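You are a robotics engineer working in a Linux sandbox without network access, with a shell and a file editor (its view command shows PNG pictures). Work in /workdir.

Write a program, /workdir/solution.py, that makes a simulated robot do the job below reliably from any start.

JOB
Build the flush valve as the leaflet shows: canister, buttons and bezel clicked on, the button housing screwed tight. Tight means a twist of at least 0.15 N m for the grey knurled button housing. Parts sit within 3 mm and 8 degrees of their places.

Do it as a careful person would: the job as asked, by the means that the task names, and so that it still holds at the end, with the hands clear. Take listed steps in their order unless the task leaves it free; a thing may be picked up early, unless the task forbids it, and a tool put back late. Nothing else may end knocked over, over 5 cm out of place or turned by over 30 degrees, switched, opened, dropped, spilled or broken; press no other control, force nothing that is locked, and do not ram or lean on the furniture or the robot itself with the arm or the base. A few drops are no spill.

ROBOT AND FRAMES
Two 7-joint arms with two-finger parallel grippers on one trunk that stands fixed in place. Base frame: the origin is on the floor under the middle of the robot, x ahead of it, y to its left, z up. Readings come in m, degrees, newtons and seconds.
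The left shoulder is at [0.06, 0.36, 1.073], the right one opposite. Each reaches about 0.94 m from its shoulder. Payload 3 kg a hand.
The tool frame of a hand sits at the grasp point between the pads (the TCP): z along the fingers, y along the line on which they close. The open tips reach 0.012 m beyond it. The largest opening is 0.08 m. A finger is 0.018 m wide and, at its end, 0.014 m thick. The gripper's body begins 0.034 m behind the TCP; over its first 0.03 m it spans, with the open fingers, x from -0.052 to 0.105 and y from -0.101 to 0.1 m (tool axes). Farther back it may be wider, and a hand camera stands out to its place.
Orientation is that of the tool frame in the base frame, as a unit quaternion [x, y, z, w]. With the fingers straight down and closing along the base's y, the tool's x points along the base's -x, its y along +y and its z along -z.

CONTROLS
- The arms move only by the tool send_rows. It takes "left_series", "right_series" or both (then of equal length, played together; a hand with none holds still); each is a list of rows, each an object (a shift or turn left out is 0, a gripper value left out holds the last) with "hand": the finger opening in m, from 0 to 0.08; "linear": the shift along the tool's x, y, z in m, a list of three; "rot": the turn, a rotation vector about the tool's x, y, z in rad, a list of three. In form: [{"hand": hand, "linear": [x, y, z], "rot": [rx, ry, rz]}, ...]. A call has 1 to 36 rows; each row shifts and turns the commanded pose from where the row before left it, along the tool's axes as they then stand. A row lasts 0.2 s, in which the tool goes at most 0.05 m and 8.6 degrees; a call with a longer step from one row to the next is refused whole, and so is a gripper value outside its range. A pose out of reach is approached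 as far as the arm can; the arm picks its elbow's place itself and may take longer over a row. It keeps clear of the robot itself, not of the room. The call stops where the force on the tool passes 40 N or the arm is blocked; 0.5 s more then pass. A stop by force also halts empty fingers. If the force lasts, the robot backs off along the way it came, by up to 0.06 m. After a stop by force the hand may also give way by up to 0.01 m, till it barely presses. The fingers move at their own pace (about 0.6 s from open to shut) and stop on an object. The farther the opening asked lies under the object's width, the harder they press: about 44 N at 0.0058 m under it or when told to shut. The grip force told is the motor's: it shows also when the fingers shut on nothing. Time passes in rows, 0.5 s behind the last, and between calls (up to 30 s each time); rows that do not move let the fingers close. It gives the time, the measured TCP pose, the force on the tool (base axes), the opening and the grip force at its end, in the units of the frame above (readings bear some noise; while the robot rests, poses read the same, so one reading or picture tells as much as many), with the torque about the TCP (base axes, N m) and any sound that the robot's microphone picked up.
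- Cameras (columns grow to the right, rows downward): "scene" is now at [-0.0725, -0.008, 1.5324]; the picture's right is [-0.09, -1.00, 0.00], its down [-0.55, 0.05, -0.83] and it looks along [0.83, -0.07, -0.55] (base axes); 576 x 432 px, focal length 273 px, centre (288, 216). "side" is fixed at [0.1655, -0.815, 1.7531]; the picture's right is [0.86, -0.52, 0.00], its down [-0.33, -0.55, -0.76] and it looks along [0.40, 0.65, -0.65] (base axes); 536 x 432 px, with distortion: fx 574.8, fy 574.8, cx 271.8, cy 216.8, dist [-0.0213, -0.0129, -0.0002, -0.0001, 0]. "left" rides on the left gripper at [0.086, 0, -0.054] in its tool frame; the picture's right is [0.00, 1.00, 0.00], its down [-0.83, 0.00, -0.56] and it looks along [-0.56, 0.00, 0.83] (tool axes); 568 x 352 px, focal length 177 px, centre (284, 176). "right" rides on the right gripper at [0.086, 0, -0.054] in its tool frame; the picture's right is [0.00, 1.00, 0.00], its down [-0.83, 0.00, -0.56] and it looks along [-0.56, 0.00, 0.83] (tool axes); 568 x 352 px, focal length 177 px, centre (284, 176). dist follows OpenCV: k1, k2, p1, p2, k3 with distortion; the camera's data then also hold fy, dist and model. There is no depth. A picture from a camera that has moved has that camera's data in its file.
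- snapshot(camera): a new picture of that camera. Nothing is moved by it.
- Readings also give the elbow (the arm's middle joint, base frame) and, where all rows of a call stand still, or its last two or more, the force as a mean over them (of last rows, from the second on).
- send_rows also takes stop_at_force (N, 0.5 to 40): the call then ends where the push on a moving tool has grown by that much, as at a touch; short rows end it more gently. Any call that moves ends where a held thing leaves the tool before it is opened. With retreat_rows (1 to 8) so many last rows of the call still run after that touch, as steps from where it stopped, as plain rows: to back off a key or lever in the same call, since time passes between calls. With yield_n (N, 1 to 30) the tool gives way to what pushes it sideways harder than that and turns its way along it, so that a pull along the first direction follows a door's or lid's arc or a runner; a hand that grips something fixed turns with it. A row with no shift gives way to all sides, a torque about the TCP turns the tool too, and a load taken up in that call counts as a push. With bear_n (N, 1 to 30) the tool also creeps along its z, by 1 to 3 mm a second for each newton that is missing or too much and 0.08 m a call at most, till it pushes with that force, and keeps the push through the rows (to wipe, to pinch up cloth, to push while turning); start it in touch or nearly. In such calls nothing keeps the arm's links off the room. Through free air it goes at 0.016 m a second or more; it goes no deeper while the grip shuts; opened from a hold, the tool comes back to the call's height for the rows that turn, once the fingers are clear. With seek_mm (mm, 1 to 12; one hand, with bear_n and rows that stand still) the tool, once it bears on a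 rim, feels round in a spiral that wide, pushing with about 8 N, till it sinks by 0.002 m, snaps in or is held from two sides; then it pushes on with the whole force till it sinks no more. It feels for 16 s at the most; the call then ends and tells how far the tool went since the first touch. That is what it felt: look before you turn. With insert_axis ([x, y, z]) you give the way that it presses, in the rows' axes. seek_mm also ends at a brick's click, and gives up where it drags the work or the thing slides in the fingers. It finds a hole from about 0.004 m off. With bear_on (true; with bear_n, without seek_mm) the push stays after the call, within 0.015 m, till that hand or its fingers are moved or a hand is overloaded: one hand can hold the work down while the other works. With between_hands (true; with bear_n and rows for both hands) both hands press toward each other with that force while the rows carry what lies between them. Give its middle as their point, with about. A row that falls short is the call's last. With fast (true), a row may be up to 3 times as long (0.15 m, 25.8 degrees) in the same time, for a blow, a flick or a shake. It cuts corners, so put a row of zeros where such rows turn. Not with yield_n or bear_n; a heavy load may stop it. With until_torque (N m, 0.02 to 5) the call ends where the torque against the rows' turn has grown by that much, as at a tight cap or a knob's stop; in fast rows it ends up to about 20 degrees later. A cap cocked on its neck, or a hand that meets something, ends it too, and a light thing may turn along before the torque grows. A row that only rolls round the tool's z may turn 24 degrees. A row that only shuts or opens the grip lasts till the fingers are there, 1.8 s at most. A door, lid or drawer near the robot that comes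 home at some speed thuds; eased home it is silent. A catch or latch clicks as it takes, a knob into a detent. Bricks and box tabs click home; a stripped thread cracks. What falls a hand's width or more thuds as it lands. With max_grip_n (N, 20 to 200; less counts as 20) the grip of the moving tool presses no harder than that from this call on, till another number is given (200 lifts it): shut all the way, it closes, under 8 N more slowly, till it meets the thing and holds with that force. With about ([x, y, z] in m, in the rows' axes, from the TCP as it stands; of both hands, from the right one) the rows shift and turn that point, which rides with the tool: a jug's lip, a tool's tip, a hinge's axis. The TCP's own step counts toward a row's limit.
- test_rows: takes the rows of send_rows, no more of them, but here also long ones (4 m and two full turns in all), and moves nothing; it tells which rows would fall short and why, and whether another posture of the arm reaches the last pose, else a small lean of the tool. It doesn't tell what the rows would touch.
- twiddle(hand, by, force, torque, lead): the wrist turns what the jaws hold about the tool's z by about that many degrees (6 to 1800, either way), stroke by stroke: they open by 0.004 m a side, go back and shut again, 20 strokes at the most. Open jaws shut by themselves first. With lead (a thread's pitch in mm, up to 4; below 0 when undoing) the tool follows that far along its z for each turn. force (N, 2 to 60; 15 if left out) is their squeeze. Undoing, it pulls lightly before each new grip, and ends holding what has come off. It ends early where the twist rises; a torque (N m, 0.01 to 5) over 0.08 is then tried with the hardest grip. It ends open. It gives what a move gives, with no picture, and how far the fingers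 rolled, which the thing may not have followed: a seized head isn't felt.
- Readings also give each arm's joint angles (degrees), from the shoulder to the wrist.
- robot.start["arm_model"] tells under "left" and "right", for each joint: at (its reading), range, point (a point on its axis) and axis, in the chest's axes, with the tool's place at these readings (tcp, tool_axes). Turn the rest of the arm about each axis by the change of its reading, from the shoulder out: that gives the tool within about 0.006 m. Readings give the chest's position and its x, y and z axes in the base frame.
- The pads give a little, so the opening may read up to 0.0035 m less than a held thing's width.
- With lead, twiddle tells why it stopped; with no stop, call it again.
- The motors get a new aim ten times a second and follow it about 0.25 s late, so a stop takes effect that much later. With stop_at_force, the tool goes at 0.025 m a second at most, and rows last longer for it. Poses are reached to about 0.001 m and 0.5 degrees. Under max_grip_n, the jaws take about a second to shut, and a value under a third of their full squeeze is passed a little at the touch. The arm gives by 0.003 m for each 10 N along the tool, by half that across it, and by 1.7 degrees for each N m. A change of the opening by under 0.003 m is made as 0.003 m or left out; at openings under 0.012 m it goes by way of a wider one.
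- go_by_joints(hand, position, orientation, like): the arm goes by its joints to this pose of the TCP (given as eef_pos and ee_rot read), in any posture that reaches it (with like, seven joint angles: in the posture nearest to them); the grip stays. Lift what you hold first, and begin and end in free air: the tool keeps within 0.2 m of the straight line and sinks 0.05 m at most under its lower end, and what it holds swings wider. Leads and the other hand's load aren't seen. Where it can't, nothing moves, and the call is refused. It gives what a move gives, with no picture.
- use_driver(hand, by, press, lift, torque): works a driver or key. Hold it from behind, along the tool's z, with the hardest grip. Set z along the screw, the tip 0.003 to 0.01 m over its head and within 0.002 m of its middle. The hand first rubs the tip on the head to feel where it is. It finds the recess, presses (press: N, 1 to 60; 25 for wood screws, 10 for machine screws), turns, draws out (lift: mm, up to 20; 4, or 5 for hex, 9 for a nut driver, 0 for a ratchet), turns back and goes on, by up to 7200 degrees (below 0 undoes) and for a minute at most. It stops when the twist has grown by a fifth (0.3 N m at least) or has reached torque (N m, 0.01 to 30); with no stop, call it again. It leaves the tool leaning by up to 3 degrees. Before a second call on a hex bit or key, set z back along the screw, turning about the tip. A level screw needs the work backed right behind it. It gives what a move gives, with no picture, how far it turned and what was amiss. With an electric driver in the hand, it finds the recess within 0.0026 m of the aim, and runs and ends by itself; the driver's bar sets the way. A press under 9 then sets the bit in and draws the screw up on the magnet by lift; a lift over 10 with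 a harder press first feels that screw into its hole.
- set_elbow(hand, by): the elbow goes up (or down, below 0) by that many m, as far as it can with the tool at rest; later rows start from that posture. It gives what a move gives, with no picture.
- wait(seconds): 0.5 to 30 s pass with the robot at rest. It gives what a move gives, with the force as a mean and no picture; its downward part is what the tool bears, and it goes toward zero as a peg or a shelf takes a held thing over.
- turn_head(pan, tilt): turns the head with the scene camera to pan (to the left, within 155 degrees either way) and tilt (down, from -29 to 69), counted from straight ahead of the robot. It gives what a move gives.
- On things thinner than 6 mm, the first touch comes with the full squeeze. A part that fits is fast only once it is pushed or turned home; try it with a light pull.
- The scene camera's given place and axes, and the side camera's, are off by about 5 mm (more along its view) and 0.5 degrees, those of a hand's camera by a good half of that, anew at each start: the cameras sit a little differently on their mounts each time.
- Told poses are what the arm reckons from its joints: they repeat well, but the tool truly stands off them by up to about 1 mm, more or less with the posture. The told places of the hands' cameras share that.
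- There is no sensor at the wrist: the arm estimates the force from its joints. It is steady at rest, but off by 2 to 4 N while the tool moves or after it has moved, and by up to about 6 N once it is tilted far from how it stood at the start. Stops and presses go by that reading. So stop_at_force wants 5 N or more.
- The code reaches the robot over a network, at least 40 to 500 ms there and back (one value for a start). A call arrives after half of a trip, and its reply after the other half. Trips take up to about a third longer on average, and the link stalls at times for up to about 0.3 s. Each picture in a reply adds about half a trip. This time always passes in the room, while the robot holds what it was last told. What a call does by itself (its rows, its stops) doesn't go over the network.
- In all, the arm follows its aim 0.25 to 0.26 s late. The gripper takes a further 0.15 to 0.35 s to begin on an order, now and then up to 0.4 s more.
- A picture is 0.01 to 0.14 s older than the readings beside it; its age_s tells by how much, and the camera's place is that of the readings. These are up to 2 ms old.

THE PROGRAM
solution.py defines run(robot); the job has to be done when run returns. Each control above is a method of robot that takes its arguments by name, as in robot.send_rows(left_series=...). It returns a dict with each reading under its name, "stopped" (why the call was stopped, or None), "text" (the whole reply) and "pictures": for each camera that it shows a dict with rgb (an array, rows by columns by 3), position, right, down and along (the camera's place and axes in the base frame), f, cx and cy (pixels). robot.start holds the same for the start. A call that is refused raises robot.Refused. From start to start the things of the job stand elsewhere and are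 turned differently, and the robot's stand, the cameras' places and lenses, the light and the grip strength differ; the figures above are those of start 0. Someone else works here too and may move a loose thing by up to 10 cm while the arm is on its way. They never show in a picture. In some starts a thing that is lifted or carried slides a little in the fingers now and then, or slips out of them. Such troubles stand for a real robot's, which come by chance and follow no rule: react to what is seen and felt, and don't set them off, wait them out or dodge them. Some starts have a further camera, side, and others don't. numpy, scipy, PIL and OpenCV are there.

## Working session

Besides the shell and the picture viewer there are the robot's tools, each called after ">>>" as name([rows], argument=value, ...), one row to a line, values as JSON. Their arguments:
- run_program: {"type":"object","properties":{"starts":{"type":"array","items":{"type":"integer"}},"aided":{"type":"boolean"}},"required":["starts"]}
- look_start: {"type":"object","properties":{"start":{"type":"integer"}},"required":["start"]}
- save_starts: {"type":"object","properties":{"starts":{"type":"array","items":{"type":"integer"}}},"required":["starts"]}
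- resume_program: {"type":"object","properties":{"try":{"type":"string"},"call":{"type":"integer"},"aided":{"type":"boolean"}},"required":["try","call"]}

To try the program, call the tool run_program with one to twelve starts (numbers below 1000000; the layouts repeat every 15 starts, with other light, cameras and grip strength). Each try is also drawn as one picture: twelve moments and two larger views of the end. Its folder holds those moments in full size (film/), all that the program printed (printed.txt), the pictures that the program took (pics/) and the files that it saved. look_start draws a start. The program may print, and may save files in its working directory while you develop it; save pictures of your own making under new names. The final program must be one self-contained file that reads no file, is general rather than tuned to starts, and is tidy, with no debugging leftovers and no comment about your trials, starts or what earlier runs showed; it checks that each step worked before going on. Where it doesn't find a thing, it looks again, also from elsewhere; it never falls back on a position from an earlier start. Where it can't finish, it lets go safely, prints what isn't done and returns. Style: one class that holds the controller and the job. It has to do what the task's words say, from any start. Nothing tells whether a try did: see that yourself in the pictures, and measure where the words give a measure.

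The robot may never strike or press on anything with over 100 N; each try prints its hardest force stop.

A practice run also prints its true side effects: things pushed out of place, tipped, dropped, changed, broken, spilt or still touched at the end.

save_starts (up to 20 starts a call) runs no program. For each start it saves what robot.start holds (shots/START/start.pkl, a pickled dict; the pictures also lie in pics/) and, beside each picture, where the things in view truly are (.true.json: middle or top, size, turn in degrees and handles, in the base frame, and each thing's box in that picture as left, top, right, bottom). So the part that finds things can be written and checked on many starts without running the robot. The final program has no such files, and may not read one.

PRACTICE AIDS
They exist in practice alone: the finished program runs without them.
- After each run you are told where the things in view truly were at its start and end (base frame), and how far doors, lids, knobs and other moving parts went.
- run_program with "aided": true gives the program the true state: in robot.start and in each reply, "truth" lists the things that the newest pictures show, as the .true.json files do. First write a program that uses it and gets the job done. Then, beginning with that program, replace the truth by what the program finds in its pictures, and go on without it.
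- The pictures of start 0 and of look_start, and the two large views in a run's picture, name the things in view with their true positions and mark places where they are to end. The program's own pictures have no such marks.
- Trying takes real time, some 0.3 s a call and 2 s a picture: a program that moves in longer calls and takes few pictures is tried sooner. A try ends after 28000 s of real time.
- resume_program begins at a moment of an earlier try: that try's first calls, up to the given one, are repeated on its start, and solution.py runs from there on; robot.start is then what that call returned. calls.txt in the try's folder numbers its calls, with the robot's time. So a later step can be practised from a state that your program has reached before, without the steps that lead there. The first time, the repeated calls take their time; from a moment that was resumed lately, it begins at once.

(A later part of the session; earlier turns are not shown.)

```bash
cd /workdir && cat src/b_search.py src/dev.py src/x4.py src/x7.py src/z_run.py
```

```text
    # ------------------------------------------------------------------ finding

    def edge_field(self, view, plane):
        """The picture's edges laid on a level map, as doubled angles, and the weight of each cell."""
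        corner = apply(invert(self.camera(view)), plane[0, 0])
        lens = np.array([[view.f, 0, view.centre[0]], [0, view.f, view.centre[1]], [0, 0, 1]])
        warp = lens @ np.c_[self.camera(view)[:2, :3].T * CELL, corner]
        flat, strength, depth = (
            cv2.warpPerspective(layer, warp, plane.shape[1::-1], flags=cv2.INTER_LINEAR | cv2.WARP_INVERSE_MAP)
            for layer in (view.image, view.strength, view.depth))
        gx, gy = (cv2.Sobel(flat, -1, *order) for order in ((1, 0), (0, 1)))
        cosine, sine = (cv2.transform(layer, np.ones((1, 3))) for layer in (gx * gx - gy * gy, 2 * gx * gy))
        weight = self.nearness(view, plane) * cv2.erode(np.float32(depth > 1), None)
        strength *= weight / (np.hypot(cosine, sine) + 1e-6)
        return cosine * strength, sine * strength, weight

    def nearness(self, view, points):
        """A weight that falls off with the distance from the camera."""
        rays = np.float32(points - self.camera(view)[:3, 3])
        return np.clip((0.45 - np.sqrt(np.einsum('...i,...i', rays, rays))) / 0.2, 0, 1)

    def colours_at(self, views, points):
        """The log colours that the views show at rows of points, and their weights."""
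        logs = np.log([10 + cv2.remap(view.image, np.float32(self.project(view, points)), None, cv2.INTER_LINEAR)
                       for view in views])
        weights = np.array([self.nearness(view, points) * self.in_picture(view, points) for view in views])
        return logs @ np.float32([[1, 0, 1 / 3], [-1, -1, 1 / 3], [0, 1, 1 / 3]]), weights

    def circle_peaks(self, name, foot, views, ground):
        """The poses on the ground, raised by foot, at which the views show something like a part's top rims."""
        rims = np.array([c for c, shape in zip(CYLINDERS[name], SHAPES[name]) if 't' in shape[-1]])
        shares = np.sqrt(np.abs(rims[:, 2])) / np.sqrt(np.abs(rims[:, 2])).sum()
        yaws = np.arange(0, STEPS[name].symmetry or 1, 10)
        scores, seen = np.zeros((len(yaws), *ground.shape[:2]), np.float32), 0.5
        for view in views:
            fields, supports = {top: self.edge_field(view, ground + UP * (foot + top)) for top in set(rims[:, 4])}, []
            for (_, _, r, _, top), share in zip(rims, shares):
                support, weight = ring_support(fields[top], abs(r))
                supports.append(support * float(share))
                seen = seen + weight * share
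            for score, yaw in zip(scores, yaws):
                steps = -np.round(rims[:, :2] @ yawed(yaw)[:2, :2].T / CELL).astype(int)
                score += cv2.dilate(sum(np.roll(s, tuple(by), (1, 0)) for s, by in zip(supports, steps)), None)
        return [(score, pose(ground[i, j] + UP * foot, yawed(yaws[k])))
                for score, k, i, j in peaks_of(scores / seen, 100)]

    def line_peaks(self, name, foot, views, ground):
        """The poses on the ground, raised by foot, at which the views show something like a lying part."""
        axis = middle_of(name, lying_pose(name, UP * foot, 0))
        cosine, sine, weight = sum(np.array(self.edge_field(view, ground + axis)) for view in views)
        headings = np.arange(0, 360, 6)
        scores = np.array([cv2.filter2D(np.float32((cosine * np.cos(a) + sine * np.sin(a)) / (weight + 0.5)), -1,
                                        side_view(name, heading))
                           for heading, a in zip(headings, np.radians(2 * headings))])
        return [(score, lying_pose(name, ground[i, j] + UP * foot, headings[k]))
                for score, k, i, j in peaks_of(scores, 100)]

    def likeness(self, name, poses, views, middle):
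        """For each pose, how well the colours that the views show there suit the part, from 0 to 1."""
        colours, weights = self.colours_at(views, table_cells(middle, 0.25, 0.25)[::5, ::5])
        table = np.median(colours[weights > 0.2], axis=0)
        colours, weights = self.colours_at(views, np.array([apply(T, core_points(name)) for T in poses]))
        alike = np.exp(-(((colours - table - COLOURS[name]) / [0.45, 0.45, 1.0]) ** 2).sum(-1))
        return np.sqrt((alike * weights).sum((0, 2)) / (weights.sum((0, 2)) + 1))

    def search(self, name, views, middle, size, foot, lying=False):
        """Candidates (score, pose), the best first, for a part within size of a place and at that height."""
        peaks = (self.line_peaks if lying else self.circle_peaks)(name, foot, views, table_cells(middle, size, size))
        peaks = [(score, T) for score, T in peaks if self.leaflet_gap(middle_of(name, T)[None]) > 0.005]
        alike = self.likeness(name, [T for _, T in peaks], views, middle) if peaks else []
        return sorted(((score * share, T) for (score, T), share in zip(peaks, alike)), key=lambda peak: -peak[0])

    @staticmethod
    def assign(candidates):
        """The best poses for the parts at which none overlaps another."""
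        options = [(0.0, {})]
        for name, peaks in candidates.items():
            best = sorted((peak for peak in peaks if peak[0] > 0.15), key=lambda peak: -peak[0])[:8]
            options += [(total + score, {**chosen, name: T}) for total, chosen in options for score, T in best
                        if apart(name, T, chosen)]
            options = sorted(options, key=lambda option: -option[0])[:60]
        return options[0][1]

    def find_leaflet(self, views):
        """The middle of the leaflet's lower front edge, with x pointing behind it."""
        ground = table_cells((0.98, 0), 0.2, 0.5)
        cosine, sine, weight = sum(np.array(self.edge_field(view, ground)) for view in views)
        x, y = np.meshgrid(np.arange(-0.12, 0.121, CELL), np.arange(-0.22, 0.221, CELL))
        options = []
        for yaw in np.radians(np.arange(-30, 31, 1.5)):
            across, along = x * np.cos(yaw) + y * np.sin(yaw), y * np.cos(yaw) - x * np.sin(yaw)
            line = np.float32(np.exp(-(across / 0.004) ** 2) * (np.abs(along) < 0.21))
            field = (cosine * np.cos(2 * yaw) + sine * np.sin(2 * yaw)) / (weight + 0.3)
            support = cv2.filter2D(field, -1, line / line.sum(), borderType=cv2.BORDER_CONSTANT)
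            options.append((support.max(), pose(ground.reshape(-1, 3)[support.argmax()], turn(UP * yaw))))
        self.log('leaflet', max(o[0] for o in options))
        return max(options, key=lambda option: option[0])[1]

    def find_board(self):
        """The board's pose, from the parts that stand on it."""
        names = [name for name in ON_BOARD if name in self.world and self.world[name][2, 3] > TABLE + 0.004]
        if len(names) > 1:
            along, middle = np.polyfit([ON_BOARD[name][0] * MM for name in names],
                                       [self.world[name][:2, 3] for name in names], 1)
            self.world['board'] = pose([*middle, TABLE], turn(UP * np.arctan2(along[1], along[0])))

    def survey_views(self, hand, rise):
        """Pictures of this hand's half of the table, the wrist going round on two spots."""
        views = []
        for x, y, z, rolls in ((0.62, 0.28, 0.205, [0]), (0.67, 0.18, 0.18, [-180, -90, 0, 90]),
                               (0.76, 0.1, 0.19, [10]), (0.79, 0.27, 0.2, [90, 0, -90, -180])):
            p = np.array([x - rise, y * SENSE[hand], TABLE + z + rise])
            for roll in rolls:
                self.travel(hand, pose(p, hand_axes(bearing(hand, p) + SENSE[hand] * roll)), 0.08, rest=2)
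                views.append(self.snap(hand))
        self.park(hand)
        return views

    def survey(self, rise):
        """Looks over the whole table for the parts and trues up the cameras on them."""
        for hand in HANDS:
            self.park(hand)
        views = {hand: self.survey_views(hand, rise) for hand in HANDS}
        for windows in ((8, 8, 6, 6, 4, 4, 3, 2), (4, 3, 3, 2, 2, 1.5, 1.5)):
            self.leaflet = self.find_leaflet(views['left'] + views['right'])
            candidates = {name: [peak for hand in HANDS for peak in self.search(
                name, views[hand], HALF[hand], 0.29, ON_BOARD.get(name, (0, 0))[1] * MM)] for name in STEPS}
            self.world = self.assign(candidates)
            self.report(candidates, self.world)
            for hand in HANDS:
                near = [name for name, T in self.world.items() if T[1, 3] * SENSE[hand] > -0.05]
                self.calibrate(hand, views[hand], near, windows)
        self.find_board()

    def look_around(self, near):
        """Pictures from over a place, the wrist going round."""
        hand, other = sorted(HANDS, key=lambda hand: np.linalg.norm(near - SHOULDER[hand]))
        self.park(other)
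        p, views = np.array([np.clip(near[0] + 0.02, 0.55, 0.8), near[1], TABLE + 0.19]), []
        p[:2] += (SHOULDER[hand] - p)[:2] * max(1 - 0.74 / np.linalg.norm((SHOULDER[hand] - p)[:2]), 0)
        for roll in (0, 90, -90, -180):
            T = pose(p, hand_axes(bearing(hand, p) + SENSE[hand] * roll))
            while self.clearance(apply(T, self.bulk(hand, 0.08))) < 0.012 and T[2, 3] < TABLE + 0.24:
                T = shifted(T, UP * 0.01)
            self.travel(hand, T, 0.08, rest=2)
            views.append(self.snap(hand))
        return views

    def closest(self, views, place):
        """Of the views that show a place, the four nearest to it."""
        views = [view for view in views if self.in_picture(view, place[None])[0] and self.nearness(view, place) > 0.1]
        return sorted(views, key=lambda view: -self.nearness(view, place))[:4]

    def weigh(self, name, views, T):
        """Fits a part from a rough pose, and scores the outcome by its edges and its colour."""
        place, free = middle_of(name, T), askew(T)
        views = self.closest(views, place)
        if len(views) < 2:
            return Lead(0.0, place, {name: T})
        found, share = self.fit({name: T}, views, (6, 6, 0.3 + 3 * free, 8 * free, 8 * free, 12), (9, 6, 4, 3, 2, 1.5))
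        T = found[name] if free else pose([*found[name][:2, 3], T[2, 3]], yawed(yaw_of(found[name])))
        points = apply(T, hull_points(name))
        odds = (lowest(name, T) > TABLE - 0.003 and self.leaflet_gap(middle_of(name, T)[None]) > 0.005
                and (apart(name, T, self.world) or self.near_goal(name, T)))
        if leaning(name, T):
            odds *= 0.9 if self.clearance(np.vstack([points, (points + points[::-1]) / 2]), [name]) < 0.01 else 0.7
        return Lead(odds * share * self.likeness(name, [T], views, place)[0], middle_of(name, T), {name: T})

    def locate(self, name, views, middle, size):
        """The best lead that the views give to a part that stands, lies, leans or has fallen onto the valve."""
        def best(foot, lying):
            peaks = self.search(name, views, middle, size, foot * MM, lying)
            return [T for _, T in peaks if apart(name, T, self.world)][:3]

        if name in self.built:
            return self.locate_valve(views, middle, size)
        poses = [T for foot in {0, ON_BOARD.get(name, (0, 0))[1]} for T in best(foot, False)]
        if height_of(name) > 0.015:
            for T in best(0, True):
                poses += [T, lying_pose(name, middle_of(name, T) * [1, 1, 0] + UP * TABLE, heading_along(T) + 180)]
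        if self.due(name):
            poses += [shifted(self.goal(name), UP * z) for z in np.linspace(0, min(STEPS[name].entry, 12), 3) * MM]
        leads = [self.weigh(name, views, T) for T in poses] + [Lead(0.0, middle, {name: pose(middle)})]
        for trial in range(200):
            leads.sort(key=lambda lead: -lead.score)
            if leads[0].score > SURE:
                break
            k = trial % min(len(leads), 6 - trial // 40)
            lead = self.weigh(name, views, jolted(name, leads[k].poses[name], self.dice))
            while lead.score > leads[k].score:
                leads[k], lead = lead, self.weigh(name, views, lead.poses[name])
        self.log('   leads', trial, *['%.2f %s;' % (l.score, ps(l.poses[name])) for l in leads[:3]])
        return max(leads, key=lambda lead: lead.score)

    def locate_valve(self, views, middle, size):
        """The best lead that the views give to the valve, shifted or turned as a whole."""
        seat, leads = self.world['seat'], []
        places = [pose(seat[:3, 3], yawed(by) @ seat[:3, :3]) for by in range(-36, 13, 12)]
        for _, T in self.search('seat', views, middle, size, 0)[:4]:
            places += [T, pose(T[:3, 3], seat[:3, :3])]
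        for T in places:
            valve = {name: T @ invert(seat) @ self.world[name] for name in self.built}
            found, share = self.fit(valve, self.closest(views, T[:3, 3] + UP * 0.03), (5, 5, 0, 0, 0, 8),
                                    (8, 5, 3, 2, 1.5, 1.5))
            leads.append(Lead(share, found['seat'][:3, 3], found))
        return max(leads, key=lambda lead: lead.score)

    def review(self, name, near):
        """Looks round a place for a part, and for its neighbours that have gone too. Returns the lead to the part."""
        views = self.look_around(near)
        gone = {other: T for other, T in self.world.items() if other in STEPS and other not in self.built
                and np.linalg.norm((T[:3, 3] - near)[:2]) < 0.14 and self.weigh(other, views, T).score < 0.35}
        for other in gone:
            del self.world[other]
        for other, T in gone.items():
            lead = self.locate(other, views, T[:3, 3], 0.12)
            self.log('note neighbour', other, '%.2f' % lead.score, lead.place * 1000)
            self.world.update(lead.poses if lead.score > LIKELY else {other: T})
        if set(gone) & set(ON_BOARD):
            self.find_board()
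        return self.locate(name, views, near, 0.17)

    def find_again(self, name, near):
        """Looks for a part round about where it was last, and then wherever a look over the table points to."""
        for hand in (None, *sorted(HANDS, key=lambda hand: np.linalg.norm(near - SHOULDER[hand]))):
            if hand:
                self.park(HANDS[hand == 'left'])
                near = self.locate(name, self.survey_views(hand, 0.04), HALF[hand], 0.29).place
            for _ in range(2):
                lead = self.review(name, near)
                if lead.score > LIKELY - 0.025 * self.attempt:
                    return self.world.update(lead.poses)
                near, before = lead.place, near
                if np.linalg.norm((near - before)[:2]) < 0.04:
                    break
        raise Trouble(f'the {name} is not to be found')

# ---------------------------------------------------------------- development harness
import sys, pickle, time, zlib, base64, traceback
np.set_printoptions(precision=2, suppress=True, linewidth=170)
NAMES={'valve seat':'seat','red seal washer':'washer','black piston tube':'tube','yellow float':'float','steel weight ring':'ring','white overflow pipe':'pipe','orange pipe brace':'brace','blue push rod':'blue rod','green push rod':'green rod','blue valve canister':'canister','grey knurled button housing':'housing','large flush button':'large button','small flush button':'small button','chrome button bezel':'bezel','valve parts board':'board'}
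def true_poses(truth):
    out={}
    for t in truth or []:
        if t['name'] in NAMES:
            n=NAMES[t['name']]; R=yawed(t['yaw']); p=np.array([*t['centre'][:2],t['foot_top_z'][0]])
            if n=='seat': p-=R@[0.015,0,0]
            if t.get('tilt',0)>20: p=np.array(t['centre']); R=R@turn([0,np.radians(t['tilt']),0])
            out[n]=pose(p,R)
    return out
def ps(T): return '%s yaw %.1f tilt %.1f'%(np.round(T[:3,3]*1000,1),heading_along(T) if toppled(T) else yaw_of(T),tilt_of(T))
class Dev(ValveBuilder):
    def __init__(s,robot):
        s.topple={}; s.ncall=0; s.trace=[]; s.tiles=[]; s.truth={}; s.views=[]
        super().__init__(robot); s.truth.update(true_poses(robot.start.get('truth')))
    def log(s,*a):
        with open('log.txt','a') as f: print('[%d %.0fs]'%(s.ncall,s.reading['clock']),*a,file=f)
    def state_of(self, hand, goal):
        T = self.tool(hand) @ self.held[hand].pose
        return (T[:3, 3] - goal[:3, 3]) * 1000, '%.2f' % tilt_of(T), self.reading[hand + '_contact_force'], self.opening(hand) * 1000
    def mishap(s,hand,name):
        """practice only: has the fingers open during the next carry"""
        if name in s.topple: s.drop_at=s.topple.pop(name)
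    def call(s,control,**kw):
        key=next((k for k in kw if k.endswith('_series')),None)
        if key and getattr(s,'drop_at',None) is not None:
            hand=key[:-7]; rows=kw[key]; k=int(s.drop_at*len(rows)); s.drop_at=None; held=s.held[hand]
            rows=[dict(r) for r in rows[:k+4]]; rows[max(k-1,0)]['hand']=min(held.width+.02,.08); s.held[hand]=None
            super().call(control,**{key:rows}); s.aim[hand]=s.read_pose(hand); s.world[held.name]=s.tool(hand)@held.pose
            raise s.missing(held.name,'the %s was let fall'%held.name)
        return super().call(control,**kw)
    def note(s,control,kw,rep):
        s.ncall+=1
        new=true_poses(rep.get('truth')); busy=[h.name for h in s.held.values() if h]+s.built
        for n,T in new.items():
            if n in s.truth and n not in busy and np.linalg.norm((T-s.truth[n])[:3,3])>.004: s.log('note moved',n,(T-s.truth[n])[:3,3]*1000,'yaw %.0f'%wrap(yaw_of(T)-yaw_of(s.truth[n])))
        s.truth.update(new)
        s.trace.append((s.ncall,control,{k:(v if 'series' not in k else len(v)) for k,v in kw.items()},rep['text'],rep.get('truth')))
        known=('stops so far','left_mean force','right_mean force','stopped','text','clock','truth','pictures','taken','chest position','chest axes','head pan, tilt')
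        extra={k:v for k,v in rep.items() if k not in known and not any(k.endswith(e) for e in('_eef_pos','_ee_rot','_contact_force','_moment','_gripper_width','_grasp_force','_joint angles','_elbow',"z of"))}
        extra={k:v for k,v in extra.items() if not k.startswith('stopped')}
        if extra or rep['stopped']: s.log('  >>',(rep['stopped'] or '')[:70],extra or '')
    def snap(s,hand):
        v=super().snap(hand); v.n=s.ncall
        s.views.append(dict(n=v.n,hand=hand,tool=v.tool,f=v.f,opening=s.opening(hand),centre=v.centre,mount=s.mount[hand].copy(),world=dict(s.world),held=None if not s.held[hand] else (s.held[hand].name,s.held[hand].pose.copy()),truth=dict(s.truth)))
        return v
    def fit(s,things,views,spread,*a,**kw):
        out=super().fit(things,views,spread,*a,**kw)
        if kw.get('in_hand') and not np.allclose(list(things.values())[0],s.held[views[0].hand].pose) or sys._getframe(2).f_code.co_name=='refit' or sys._getframe(1).f_code.co_name=='refit' and len(a[0])>4: return out
        s.trace.append((s.ncall,'fit',dict(things=things,views=[v.n for v in views],spread=spread,a=a,kw=kw,out=out,world=dict(s.world),mount=dict(s.mount),held={h:x and (x.name,x.pose.copy()) for h,x in s.held.items()}),'',None))
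        n=list(things)[0]; A,B=things[n],out[0][n]
        s.log('    fit',list(things),'H' if kw.get('in_hand') else '',len(views),'d',(B-A)[:3,3]*1000,'r',np.degrees(Rotation.from_matrix(B[:3,:3]@A[:3,:3].T).as_rotvec()),'share %.2f'%out[1])
        return out
    def take_stock(s,base):
        ok=super().take_stock(base)
        s.log('leaflet',ps(s.leaflet)); s.log('err',*['%s %.1f'%(n[:4],1000*np.linalg.norm((T-s.truth[n])[:3,3])) for n,T in s.world.items() if n in s.truth])
        s.checkpoint('survey'); return ok
    def state(s): return {k:getattr(s,k) for k in('aim','offset','mount','held','world','leaflet','built','truth','snaps','pops','ncall','lost','home','turned','topple')}
    def checkpoint(s,tag):
        pickle.dump(s.state(),open('state_%d.pkl'%s.ncall,'wb')); s.log('== checkpoint',tag)
    def restore(s,blob):
        S=[pickle.loads(base64.b64decode(x)) for x in blob]
        S=min(S,key=lambda S:sum(difference(S['aim'][h],s.read_pose(h)) for h in HANDS))
        for k,v in S.items(): setattr(s,k,v)
        if 'clicks' in S: s.snaps=S['clicks']
    def dump(s):
        pickle.dump(dict(trace=s.trace,views=s.views),open('trace.pkl','wb'))
    def report(s,C,found):
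        out=[]
        for n in STEPS:
            c=sorted(C[n],key=lambda o:-o[0])
            if not c: continue
            if n not in found: out.append(n[:4]+' MISSING %.0f'%(100*c[0][0])); continue
            sc=[x for x,T in c if T is found[n]][0]; riv=[x for x,T in c if np.linalg.norm((T-found[n])[:2,3])>.012 and apart(n,T,found)]
            err=np.linalg.norm((found[n]-s.truth[n])[:3,3])*1000 if n in s.truth else -1
            out.append('%s %.0f/%.0f'%(n[:4],100*sc,100*(riv or [0])[0])+(' ERR%.0f'%err if err>6 else ''))
        s.log('found',*out)
    def tr(s,*names):
        s.log('truth',*['%s %s;'%(n,ps(s.truth[n])) for n in names if n in s.truth])
    def yaws(s,tag):
        t=s.truth
        if all(n in t for n in('seat','canister','brace','housing')):
            S,C,B,H=(yaw_of(t[n]) for n in('seat','canister','brace','housing')); s.log('note yaws',tag,'| true S %.0f H-C %.0f B-S %.0f'%(S,wrap(H-C),wrap(B-S,180)))
        else: s.log('note yaws',tag)
TOPPLE=['tube','tube','canister','pipe','green rod','blue rod','small button','large button','float','bezel','housing']; NTOP=0
def run(robot):
    b=Dev(robot)
    try:
        if 'BLOB' in globals() and robot.start['clock']>5:
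            b.restore(BLOB)
            if b.lost: b.free_hands()
            if b.built[-1]=='housing' and b.holding(): b.persist(b.screw,'housing'); b.persist(b.press_home,'housing')
            b.topple.update(globals().get('MORE',{}))
            for name in list(STEPS)[len(b.built):]:
                b.persist(b.put_on,name)
                if name=='housing': b.checkpoint('screw'); b.persist(b.screw,name)
                if name=='housing' or STEPS[name].click: b.persist(b.press_home,name)
                b.checkpoint(name)
            b.withdraw()
        else:
            rng=np.random.default_rng(int(robot.start['pictures']['scene']['rgb'].sum()))
            b.topple={str(n):rng.uniform(0,.7) for n in rng.permutation(TOPPLE)[:NTOP]}; b.log('topple',b.topple)
            b.build()
        print('done',b.reading['clock'],b.snaps,b.pops)
    except Exception:
        b.log(traceback.format_exc()); print(traceback.format_exc()[-100:])
    b.dump()
def run(robot):
    b=Dev(robot)
    try:
        b.restore(BLOB); b.built.append('bezel'); b.snaps,b.pops=4,1; hand='right'
        def show(tag): b.log(tag,b.read_pose(hand)[:3,3]*1000,b.reading['right_contact_force'],b.reading['right_moment'],'|',*['%s %s %.0f'%(n[:3],np.round(b.truth[n][:3,3]*1000),yaw_of(b.truth[n])) for n in('seat','canister','brace','pipe')])
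        def centre(z):
            T=b.tool(hand); d=b.truth['seat'][:3,3]-T[:3,3]; d[2]=z-T[2,3]
            G=pose(T[:3,3]+d,hand_axes(heading_of(hand,T)))
            b.settle(hand,G,np.zeros(3)); show('centred'); return G
        def down(G,f):
            b.move(hand,shifted(G,UP*(.917-G[2,3])),step=.002,stop_at_force=10); show('down')
            b.press(hand,f); show('press')
        G=centre(.925); down(G,34)
        if b.snaps==4:
            G=centre(.925); G=pose(G[:3,3],yawed(10)@G[:3,:3]); b.go(hand,G); show('undragged'); G=centre(.925); down(G,30)
        if b.snaps==4:
            G=centre(.945); G=centre(.925); down(G,30)
        if b.snaps==4:
            b.let_go(hand); show('released'); b.set_fingers(hand,0); b.set_fingers(hand,0)
            G=centre(.955); b.move(hand,shifted(G,-UP*.012),step=.002,stop_at_force=6); show('touch'); b.press(hand,32); show('poke')
            b.move(hand,G)
        else: b.let_go(hand)
        show('end')
        print('done',b.reading['clock'],b.snaps,b.pops)
    except Exception:
        b.log(traceback.format_exc()); print(traceback.format_exc()[-100:])
    b.dump()


def run(robot):
    ValveBuilder(robot).build()
```

```bash
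cd /workdir && sed -n 285,312p src/c_job.py; for r in 174 175; do echo ---- $r; grep -n -A40 "===== bezel" runs/033_start$r/log.txt | cut -c1-200 | head -70; done; ls runs/033_start174/*.pkl
```

```text
            self.measure_held(hand, views, round_ + self.attempt > 0)
            goal, level = self.goal(name), step.entry * MM
            if difference(hover, self.carrying_pose(plan, goal, over)) > 0.012:
                plan = self.best_place(hand, self.held[hand], self.on_valve(name))
                self.log('note replanned', bool(plan))
                if not plan:
                    break
                continue
            for k, nudge in enumerate(NUDGES):
                line = shifted(goal, nudge)
                self.settle(hand, self.carrying_pose(plan, line, level + 0.0025), self.held[hand].pose[:3, 3])
                end = plan.drop or -0.003
                stopped = self.move(hand, self.carrying_pose(plan, line, max(level - 0.007, end)),
                                    step=step.push / 6000, stop_at_force=step.push)
                self.log('entry', bool(stopped), *self.state_of(hand, goal))
                if not stopped and level - 0.007 > end:
                    self.move(hand, self.carrying_pose(plan, line, end), step=0.003, stop_at_force=step.push)
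                    self.log('down', '', *self.state_of(hand, goal))
                level = self.level(hand, goal)
                if step.click and level < 0.003 and self.snaps == snaps:
                    self.press(hand, step.click + 3 * k)
                if self.snaps > snaps if step.click else level < plan.drop + 0.003:
                    return
            self.go(hand, self.carrying_pose(plan, goal, over), step=0.01)
        raise Trouble(f'the {name} does not go on')

    def press(self, hand, force):
        """Presses the held part down, slanting inward by as much as the arm bends outward."""
---- 174
308:[465 822s] ===== bezel right pitch 0 0 rolls -10 14 drop 0 
309-[472 834s]     fit ['bezel']  3 d [0.19 0.27 1.01] r [ 0.   -0.    0.32] share 0.95
310-[475 838s]    settle [-0.1   0.1   0.44]
311-[476 839s] grip 53.0 43.3 [0.7, 0.0, -0.5]
312-[483 850s]     fit ['seat', 'washer', 'tube', 'float', 'ring', 'canister', 'pipe', 'brace', 'housing', 'green rod', 'blue rod', 'small button', 'large button']  3 d [ 0.81 -0.42 -0.89] r [ 0.    0
313-[483 850s]     fit ['bezel'] H 2 d [ 0.27  0.01 -1.15] r [ 0.23 -0.05  0.02] share 0.79
314-[483 850s] held 0.87 [ 0.55  0.05 -1.43] swing 0.2
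315-[484 855s]    settle [-0.24  0.49 -0.35]
316-[485 856s]    settle [-0.11 -0.73  0.04]
317-[486 858s]    settle [ 0.09 -0.23  0.04]
318-[487 860s] entry False [ 0.27 -0.2  31.64] 0.45 [0.4, 0.2, -0.7] 52.699999999999996
319-[488 864s] down  [ 0.43 -0.08  0.44] 0.25 [-1.1, -1.4, 5.9] 52.699999999999996
320-[489 866s]   >> stopped in row 9 (right hand): the force on the tool changed by as muc {'heard': 'snap, pop'}
321-[489 866s] click 18 [-0.2, -0.8, 3.6]
322-[491 869s] ===== poke bezel
323-[498 881s]     fit ['seat', 'washer', 'tube', 'float', 'ring', 'canister', 'pipe', 'brace', 'housing', 'green rod', 'blue rod', 'small button', 'large button', 'bezel']  3 d [-0.1   0.75  0.54] r 
324-[499 884s]    settle [-0.28  0.88  0.16]
325-[500 886s]    settle [-0.28 -0.42 -0.84]
326-[501 888s]    settle [ 0.12 -0.22  0.46]
327-[502 890s]   >> stopped in row 8 (left hand): the force on the tool changed by as much 
328-[503 894s]   >> stopped in row 13 (left hand): the force on the tool changed by as muc 
329-[503 894s] click 28 [-0.3, -1.0, 2.8]
330-[504 895s] ===== poke bezel
331-[510 899s]     fit ['seat', 'washer', 'tube', 'float', 'ring', 'canister', 'pipe', 'brace', 'housing', 'green rod', 'blue rod', 'small button', 'large button', 'bezel']  3 d [-0.02 -0.07 -0.96] r 
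332-[511 904s]    settle [ 0.13  0.07 -0.29]
333-[513 909s]   >> stopped in row 13 (left hand): the force on the tool changed by as muc 
334-[513 909s] click 31 [0.3, -0.9, 3.2]
335-[514 910s] ===== poke bezel
336-[520 915s]     fit ['seat', 'washer', 'tube', 'float', 'ring', 'canister', 'pipe', 'brace', 'housing', 'green rod', 'blue rod', 'small button', 'large button', 'bezel']  3 d [-0.11 -0.3  -0.4 ] r 
337-[521 919s]    settle [ 0.67 -0.23  0.27]
338-[522 921s]    settle [-0.13  0.07  0.17]
339-[523 924s]   >> stopped in row 9 (left hand): the force on the tool changed by as much 
340-[524 927s]   >> stopped in row 14 (left hand): the force on the tool changed by as muc 
341-[524 927s] click 34 [-0.6, 1.4, 2.8]
342-[525 929s] ===== poke bezel
343-[531 933s]     fit ['seat', 'washer', 'tube', 'float', 'ring', 'canister', 'pipe', 'brace', 'housing', 'green rod', 'blue rod', 'small button', 'large button', 'bezel']  3 d [-0.12 -0.15 -0.05] r 
344-[532 937s]    settle [ 0.15 -0.19  0.15]
345-[533 940s]   >> stopped in row 9 (left hand): the force on the tool changed by as much 
346-[534 943s]   >> stopped in row 14 (left hand): the force on the tool changed by as muc 
347-[534 943s] click 37 [-2.0, 1.5, 1.7]
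348-[535 945s] ===== poke bezel
---- 175
313:[480 936s] ===== bezel right pitch 5 5 rolls 0 -8 drop 0 
314-[486 948s]     fit ['bezel']  3 d [-0.38  0.07  0.73] r [-0.    0.    0.09] share 0.98
315-[489 952s]    settle [-0.66  0.1   0.08]
316-[490 954s]    settle [ 0.24 -0.1   0.28]
317-[491 956s] grip 54.1 41.9 [0.3, -0.2, -1.2]
318-[498 967s]     fit ['seat', 'washer', 'tube', 'float', 'ring', 'canister', 'pipe', 'brace', 'housing', 'green rod', 'blue rod', 'small button', 'large button']  3 d [ 0.08  0.   -0.74] r [-0.    0
319-[498 967s]     fit ['bezel'] H 2 d [-0.02  0.25 -0.04] r [-0.12 -0.13  0.02] share 0.25
320-[498 967s] held 0.80 [1.07 0.12 9.71] swing 0.4
321-[499 972s]    settle [-0.1   0.17 -0.06]
322-[500 975s] entry False [-0.2   0.27 31.84] 0.17 [0.9, 1.5, -0.8] 53.8
323-[501 978s] down  [0.11 0.03 0.34] 0.19 [-0.4, -1.5, 5.8] 53.8
324-[502 980s]   >> stopped in row 9 (right hand): the force on the tool changed by as muc {'heard': 'snap, pop'}
325-[502 980s] click 18 [-0.7, 0.4, 1.3]
326-[504 984s] ===== poke bezel
327-[509 992s]     fit ['seat', 'washer', 'tube', 'float', 'ring', 'canister', 'pipe', 'brace', 'housing', 'green rod', 'blue rod', 'small button', 'large button', 'bezel']  2 d [0.01 0.11 0.25] r [-0
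328-[510 996s]    settle [ 0.29 -0.57  0.13]
329-[511 998s]    settle [ 0.09 -0.57 -0.07]
330-[512 1000s]    settle [-0.01 -0.17 -0.17]
331-[513 1003s]   >> stopped in row 8 (left hand): the force on the tool changed by as much 
332-[514 1006s]   >> stopped in row 12 (left hand): the force on the tool changed by as muc 
333-[514 1006s] click 28 [1.3, 1.7, 3.2]
334-[515 1008s] ===== poke bezel
335-[519 1011s]     fit ['seat', 'washer', 'tube', 'float', 'ring', 'canister', 'pipe', 'brace', 'housing', 'green rod', 'blue rod', 'small button', 'large button', 'bezel']  2 d [ 0.09 -0.03 -0.84] r
336-[520 1015s]    settle [-0.08 -0.43 -0.1 ]
337-[521 1017s]    settle [ 0.02 -0.43  0.2 ]
338-[522 1019s]    settle [0.12 0.67 0.3 ]
339-[523 1021s]    settle [ 0.22 -0.53 -0.4 ]
340-[525 1027s]   >> stopped in row 13 (left hand): the force on the tool changed by as muc 
341-[525 1027s] click 31 [-1.6, 1.6, 3.2]
342-[526 1029s] ===== poke bezel
343-[530 1032s]     fit ['seat', 'washer', 'tube', 'float', 'ring', 'canister', 'pipe', 'brace', 'housing', 'green rod', 'blue rod', 'small button', 'large button', 'bezel']  2 d [-0.16 -0.15 -0.2 ] r
344-[531 1036s]    settle [-0.21  0.17 -0.21]
345-[533 1042s]   >> stopped in row 14 (left hand): the force on the tool changed by as muc 
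346-[533 1042s] click 34 [0.2, 1.1, 2.7]
347-[534 1043s] ===== poke bezel
348-[538 1047s]     fit ['seat', 'washer', 'tube', 'float', 'ring', 'canister', 'pipe', 'brace', 'housing', 'green rod', 'blue rod', 'small button', 'large button', 'bezel']  2 d [ 0.21 -0.27 -0.06] r
349-[539 1051s]    settle [-0.   -0.24  0.45]
350-[541 1057s]   >> stopped in row 13 (left hand): the force on the tool changed by as muc 
351-[541 1057s] click 37 [-0.3, 1.0, 4.0]
352-[542 1058s] ===== poke bezel
353-[546 1062s]     fit ['seat', 'washer', 'tube', 'float', 'ring', 'canister', 'pipe', 'brace', 'housing', 'green rod', 'blue rod', 'small button', 'large button', 'bezel']  2 d [ 0.02 -0.07 -0.08] r
runs/033_start174/state_110.pkl
runs/033_start174/state_137.pkl
runs/033_start174/state_160.pkl
runs/033_start174/state_185.pkl
runs/033_start174/state_210.pkl
runs/033_start174/state_238.pkl
runs/033_start174/state_259.pkl
runs/033_start174/state_329.pkl
runs/033_start174/state_382.pkl
runs/033_start174/state_406.pkl
runs/033_start174/state_436.pkl
runs/033_start174/state_44.pkl
runs/033_start174/state_465.pkl
runs/033_start174/state_85.pkl
runs/033_start174/trace.pkl
```

```bash
cd /workdir && cat /tmp/t7.py; cat /tmp/t8.py; cat sm.py; cat off.py
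```

```text
import pickle,re,glob
for d in sorted(glob.glob('runs/0[123]*')):
    try: D=pickle.load(open(d+'/trace.pkl','rb'))
    except Exception: continue
    T=[x for x in D['trace'] if x[1]!='fit']; out=[]; pend=None
    def desc(x):
        n,c,kw,t,tr=x; h='left' if 'left_series' in kw else 'right'
        g=lambda k:(re.search(h+k+r': (.*)',t) or [0,''])[1]
        k='bear%g'%kw['bear_n'] if 'bear_n' in kw else 'stop%.0f'%kw['stop_at_force'] if 'stop_at_force' in kw else 'rows%s'%kw.get(h+'_series')
        return '%d %s F%s w%s'%(n,k,g('_contact_force').replace(' ',''),g('_gripper_width')[2:])
    for x in T:
        hd=(re.search('heard: (.*)',x[3]) or [0,''])[1]
        for s in hd.split(', '):
            if s=='pop': pend=x; out.append('\n   POP '+desc(x))
            elif s=='snap' and pend is not None: out.append(' -> SNAP '+desc(x)); pend=None
    if out: print(d[5:],''.join(out))
import pickle,re,sys
D=pickle.load(open('runs/'+sys.argv[1]+'/trace.pkl','rb'))
for n,c,kw,t,tr in D['trace']:
    if int(sys.argv[2])<=n<=int(sys.argv[3]) and c!='fit':
        h='left' if 'left_series' in kw or kw.get('camera')=='left' else 'right'
        g=lambda k:(re.search(h+k+r': (.*)',t) or [0,''])[1].replace(' ','')
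        print(n,c[:4],[float(v) if not isinstance(v,str) else v for v in kw.values()],g('_eef_pos'),g('_contact_force'),g('_gripper_width'),(re.search('heard: (.*)',t) or [0,''])[1],' '.join('%s %s,%s,%s y%g t%g;'%(x['name'].split()[0][:3]+x['name'].split()[-1][:3],*['%.0f'%(1000*v) for v in (*x['centre'][:2],x['foot_top_z'][0])],x['yaw'],x['tilt']) for x in tr or [] if any(k in x['name'] for k in sys.argv[4:])))
"""short summary of a run's log"""
import sys,re,glob
for d in sorted(glob.glob('runs/'+sys.argv[1]+'*')):
    print('##',d); out=''
    for l in open(d+'/log.txt'):
        l=l.rstrip(); m=re.match(r'\[(\d+) (\d+)s\] +(.*)',l)
        if not m:
            if 'Trouble:' in l or 'Error' in l: out+='\n !!'+l[-120:]
            continue
        n,t,r=m.groups()
        if r.startswith('====='): out+='\n%s/%ss %s'%(n,t,r[6:].replace('pitch ','p').replace('rolls ','').replace('drop ','d'))
        elif r.startswith('entry'): out+=' '+('X' if 'True' in r else 'o')
        elif r.startswith('down'): out+=' v%s'%re.search(r'([-\d.]+) *\]',r).group(1)
        elif r.startswith('click'): out+=' click%s'%r.split()[1]
        elif r.startswith('grip'): out+=' g%.1f'%float(r.split()[1])
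        elif r.startswith('turned'): out+=' '+r[:12]
        elif r.startswith('held'): out+=' H'+r.split()[1][1:]+(' '+r[10:] if float(r.split()[-1])>2.5 or max(abs(float(x)) for x in re.search(r'\[(.*)\]',r).group(1).split())>2 else '')
        elif r.startswith('candidate'): out=out[:-4]
        elif r.startswith('fit'): out+=' '+('h' if ' H ' in r else '')+r[-3:]
        elif r.startswith('note'): out+=' <'+r[5:].replace('; the commanded pose is now the measured one','')+'>'
        elif 'heard' in r: out+=' '+re.search(r"'heard': '(.*?)'",r).group(1).upper()
    print(out[1:])
"""offline helpers"""
import pickle,glob,re,sys,time,json,os
from PIL import Image
def source(extra=()):
    return ''.join(open(f).read() for f in sorted(glob.glob('/workdir/src/[a-c]_*.py')))+open('/workdir/src/dev.py').read()
exec(compile(source(),'all','exec'))
class Fake:
    def __init__(s): s.start=pickle.load(open('/workdir/shots/0/start.pkl','rb'))
def rundir(run): return run if os.path.isdir(run) else glob.glob(f'/workdir/runs/{run}')[0]
def _B(v):
    b=ValveBuilder(Fake()); b.mount[v.hand]=v.mount; return b
def load(run,sel=None):
    d=rundir(run); D=pickle.load(open(d+'/trace.pkl','rb'))
    files=sorted(f for f in glob.glob(d+'/pics/*.png') if not os.path.basename(f).startswith('000'))
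    files.sort(key=lambda f:int(os.path.basename(f).split('_')[0]))
    files=[f for f in files if 'left' in f or 'right' in f][-len(D['views']):]
    V={}
    for v,f in zip(D['views'],files):
        if sel is not None and not sel(len(V),v['n']): continue
        v=SimpleNamespace(**v); v.file=f; v.rgb=np.asarray(Image.open(f).convert('RGB')); v.image=cv2.GaussianBlur(v.rgb.astype(np.float32),(0,0),.6); v.strength=edge_strength(v.image); v.depth=_B(v).gripper_depth(v,v.opening); V[v.n]=v
    return V,D['trace']
def builder(v=None):
    b=ValveBuilder(Fake())
    if v is not None:
        b.mount[v.hand]=v.mount; b.world=dict(v.world); b.held[v.hand]=v.held and SimpleNamespace(name=v.held[0],pose=v.held[1])
    return b
def tile(b,v,things,S=320,label='',pad=24):
    uv=[b.project(v,apply(T,b.edges_of(v,n,dict(things))[0])) for n,T in things]
    allp=np.vstack([b.project(v,apply(T,hull_points(n))) for n,T in things]); allp=np.clip(allp,0,[568,352])
    mid=(allp.max(0)+allp.min(0))/2; z=S/((allp.max(0)-allp.min(0)).max()+pad)
    A=np.array([[z,0,S/2-z*mid[0]],[0,z,S/2-z*mid[1]]]); im=cv2.warpAffine(v.rgb,A,(S,S),flags=cv2.INTER_CUBIC)
    for k,U in enumerate(uv):
        for u in U: cv2.circle(im,tuple(np.round((u*z+A[:,2])*8).astype(int)),7,[(255,0,255),(0,255,255),(0,255,0)][k%3],-1,cv2.LINE_AA,3)
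    cv2.putText(im,'%s %s'%(v.n,label),(2,12),0,.45,(0,255,0)); return im
def sheet(tiles,out='/tmp/a.png',cols=5):
    tiles=list(tiles)
    while len(tiles)%cols: tiles.append(tiles[0]*0)
    Image.fromarray(np.vstack([np.hstack(tiles[i:i+cols]) for i in range(0,len(tiles),cols)])).save(out)
def mstr(M): return '%s %s'%((M[:3,3]-CAMERA_PLACE)*1000,np.degrees(Rotation.from_matrix(M[:3,:3]@CAMERA_AXES.T).as_rotvec()))
def fits(run,sel,cols=5,S=300,out='/tmp/a.png'):
    """tiles of the logged fits for which sel(call,kw) holds"""
    V,tr=load(run); tiles=[]
    for n,c,kw,_,_ in tr:
        if c=='fit' and sel(n,kw):
            for k in kw['views']:
                v=V[k]; b=builder(v); b.mount=kw['mount']; b.world=kw['world']; h=kw['held'][v.hand]; b.held[v.hand]=h and SimpleNamespace(name=h[0],pose=h[1])
                th=[(nm,v.tool@T if kw['kw'].get('in_hand') else T) for nm,T in kw['out'][0].items()]
                tiles.append(tile(b,v,th,S,label=list(kw['things'])[-1]+' %.2f'%kw['out'][1]))
    sheet(tiles,out,cols)
def crops(run,ns,box=(164,60,404,300),z=1.5,cols=4,out='/tmp/a.png'):
    V,tr=load(run); tiles=[]
    for n in ns:
        im=cv2.resize(V[n].rgb[box[1]:box[3],box[0]:box[2]],None,fx=z,fy=z,interpolation=cv2.INTER_CUBIC); cv2.putText(im,str(n),(2,12),0,.45,(0,255,0)); tiles.append(im)
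    sheet(tiles,out,cols)
```

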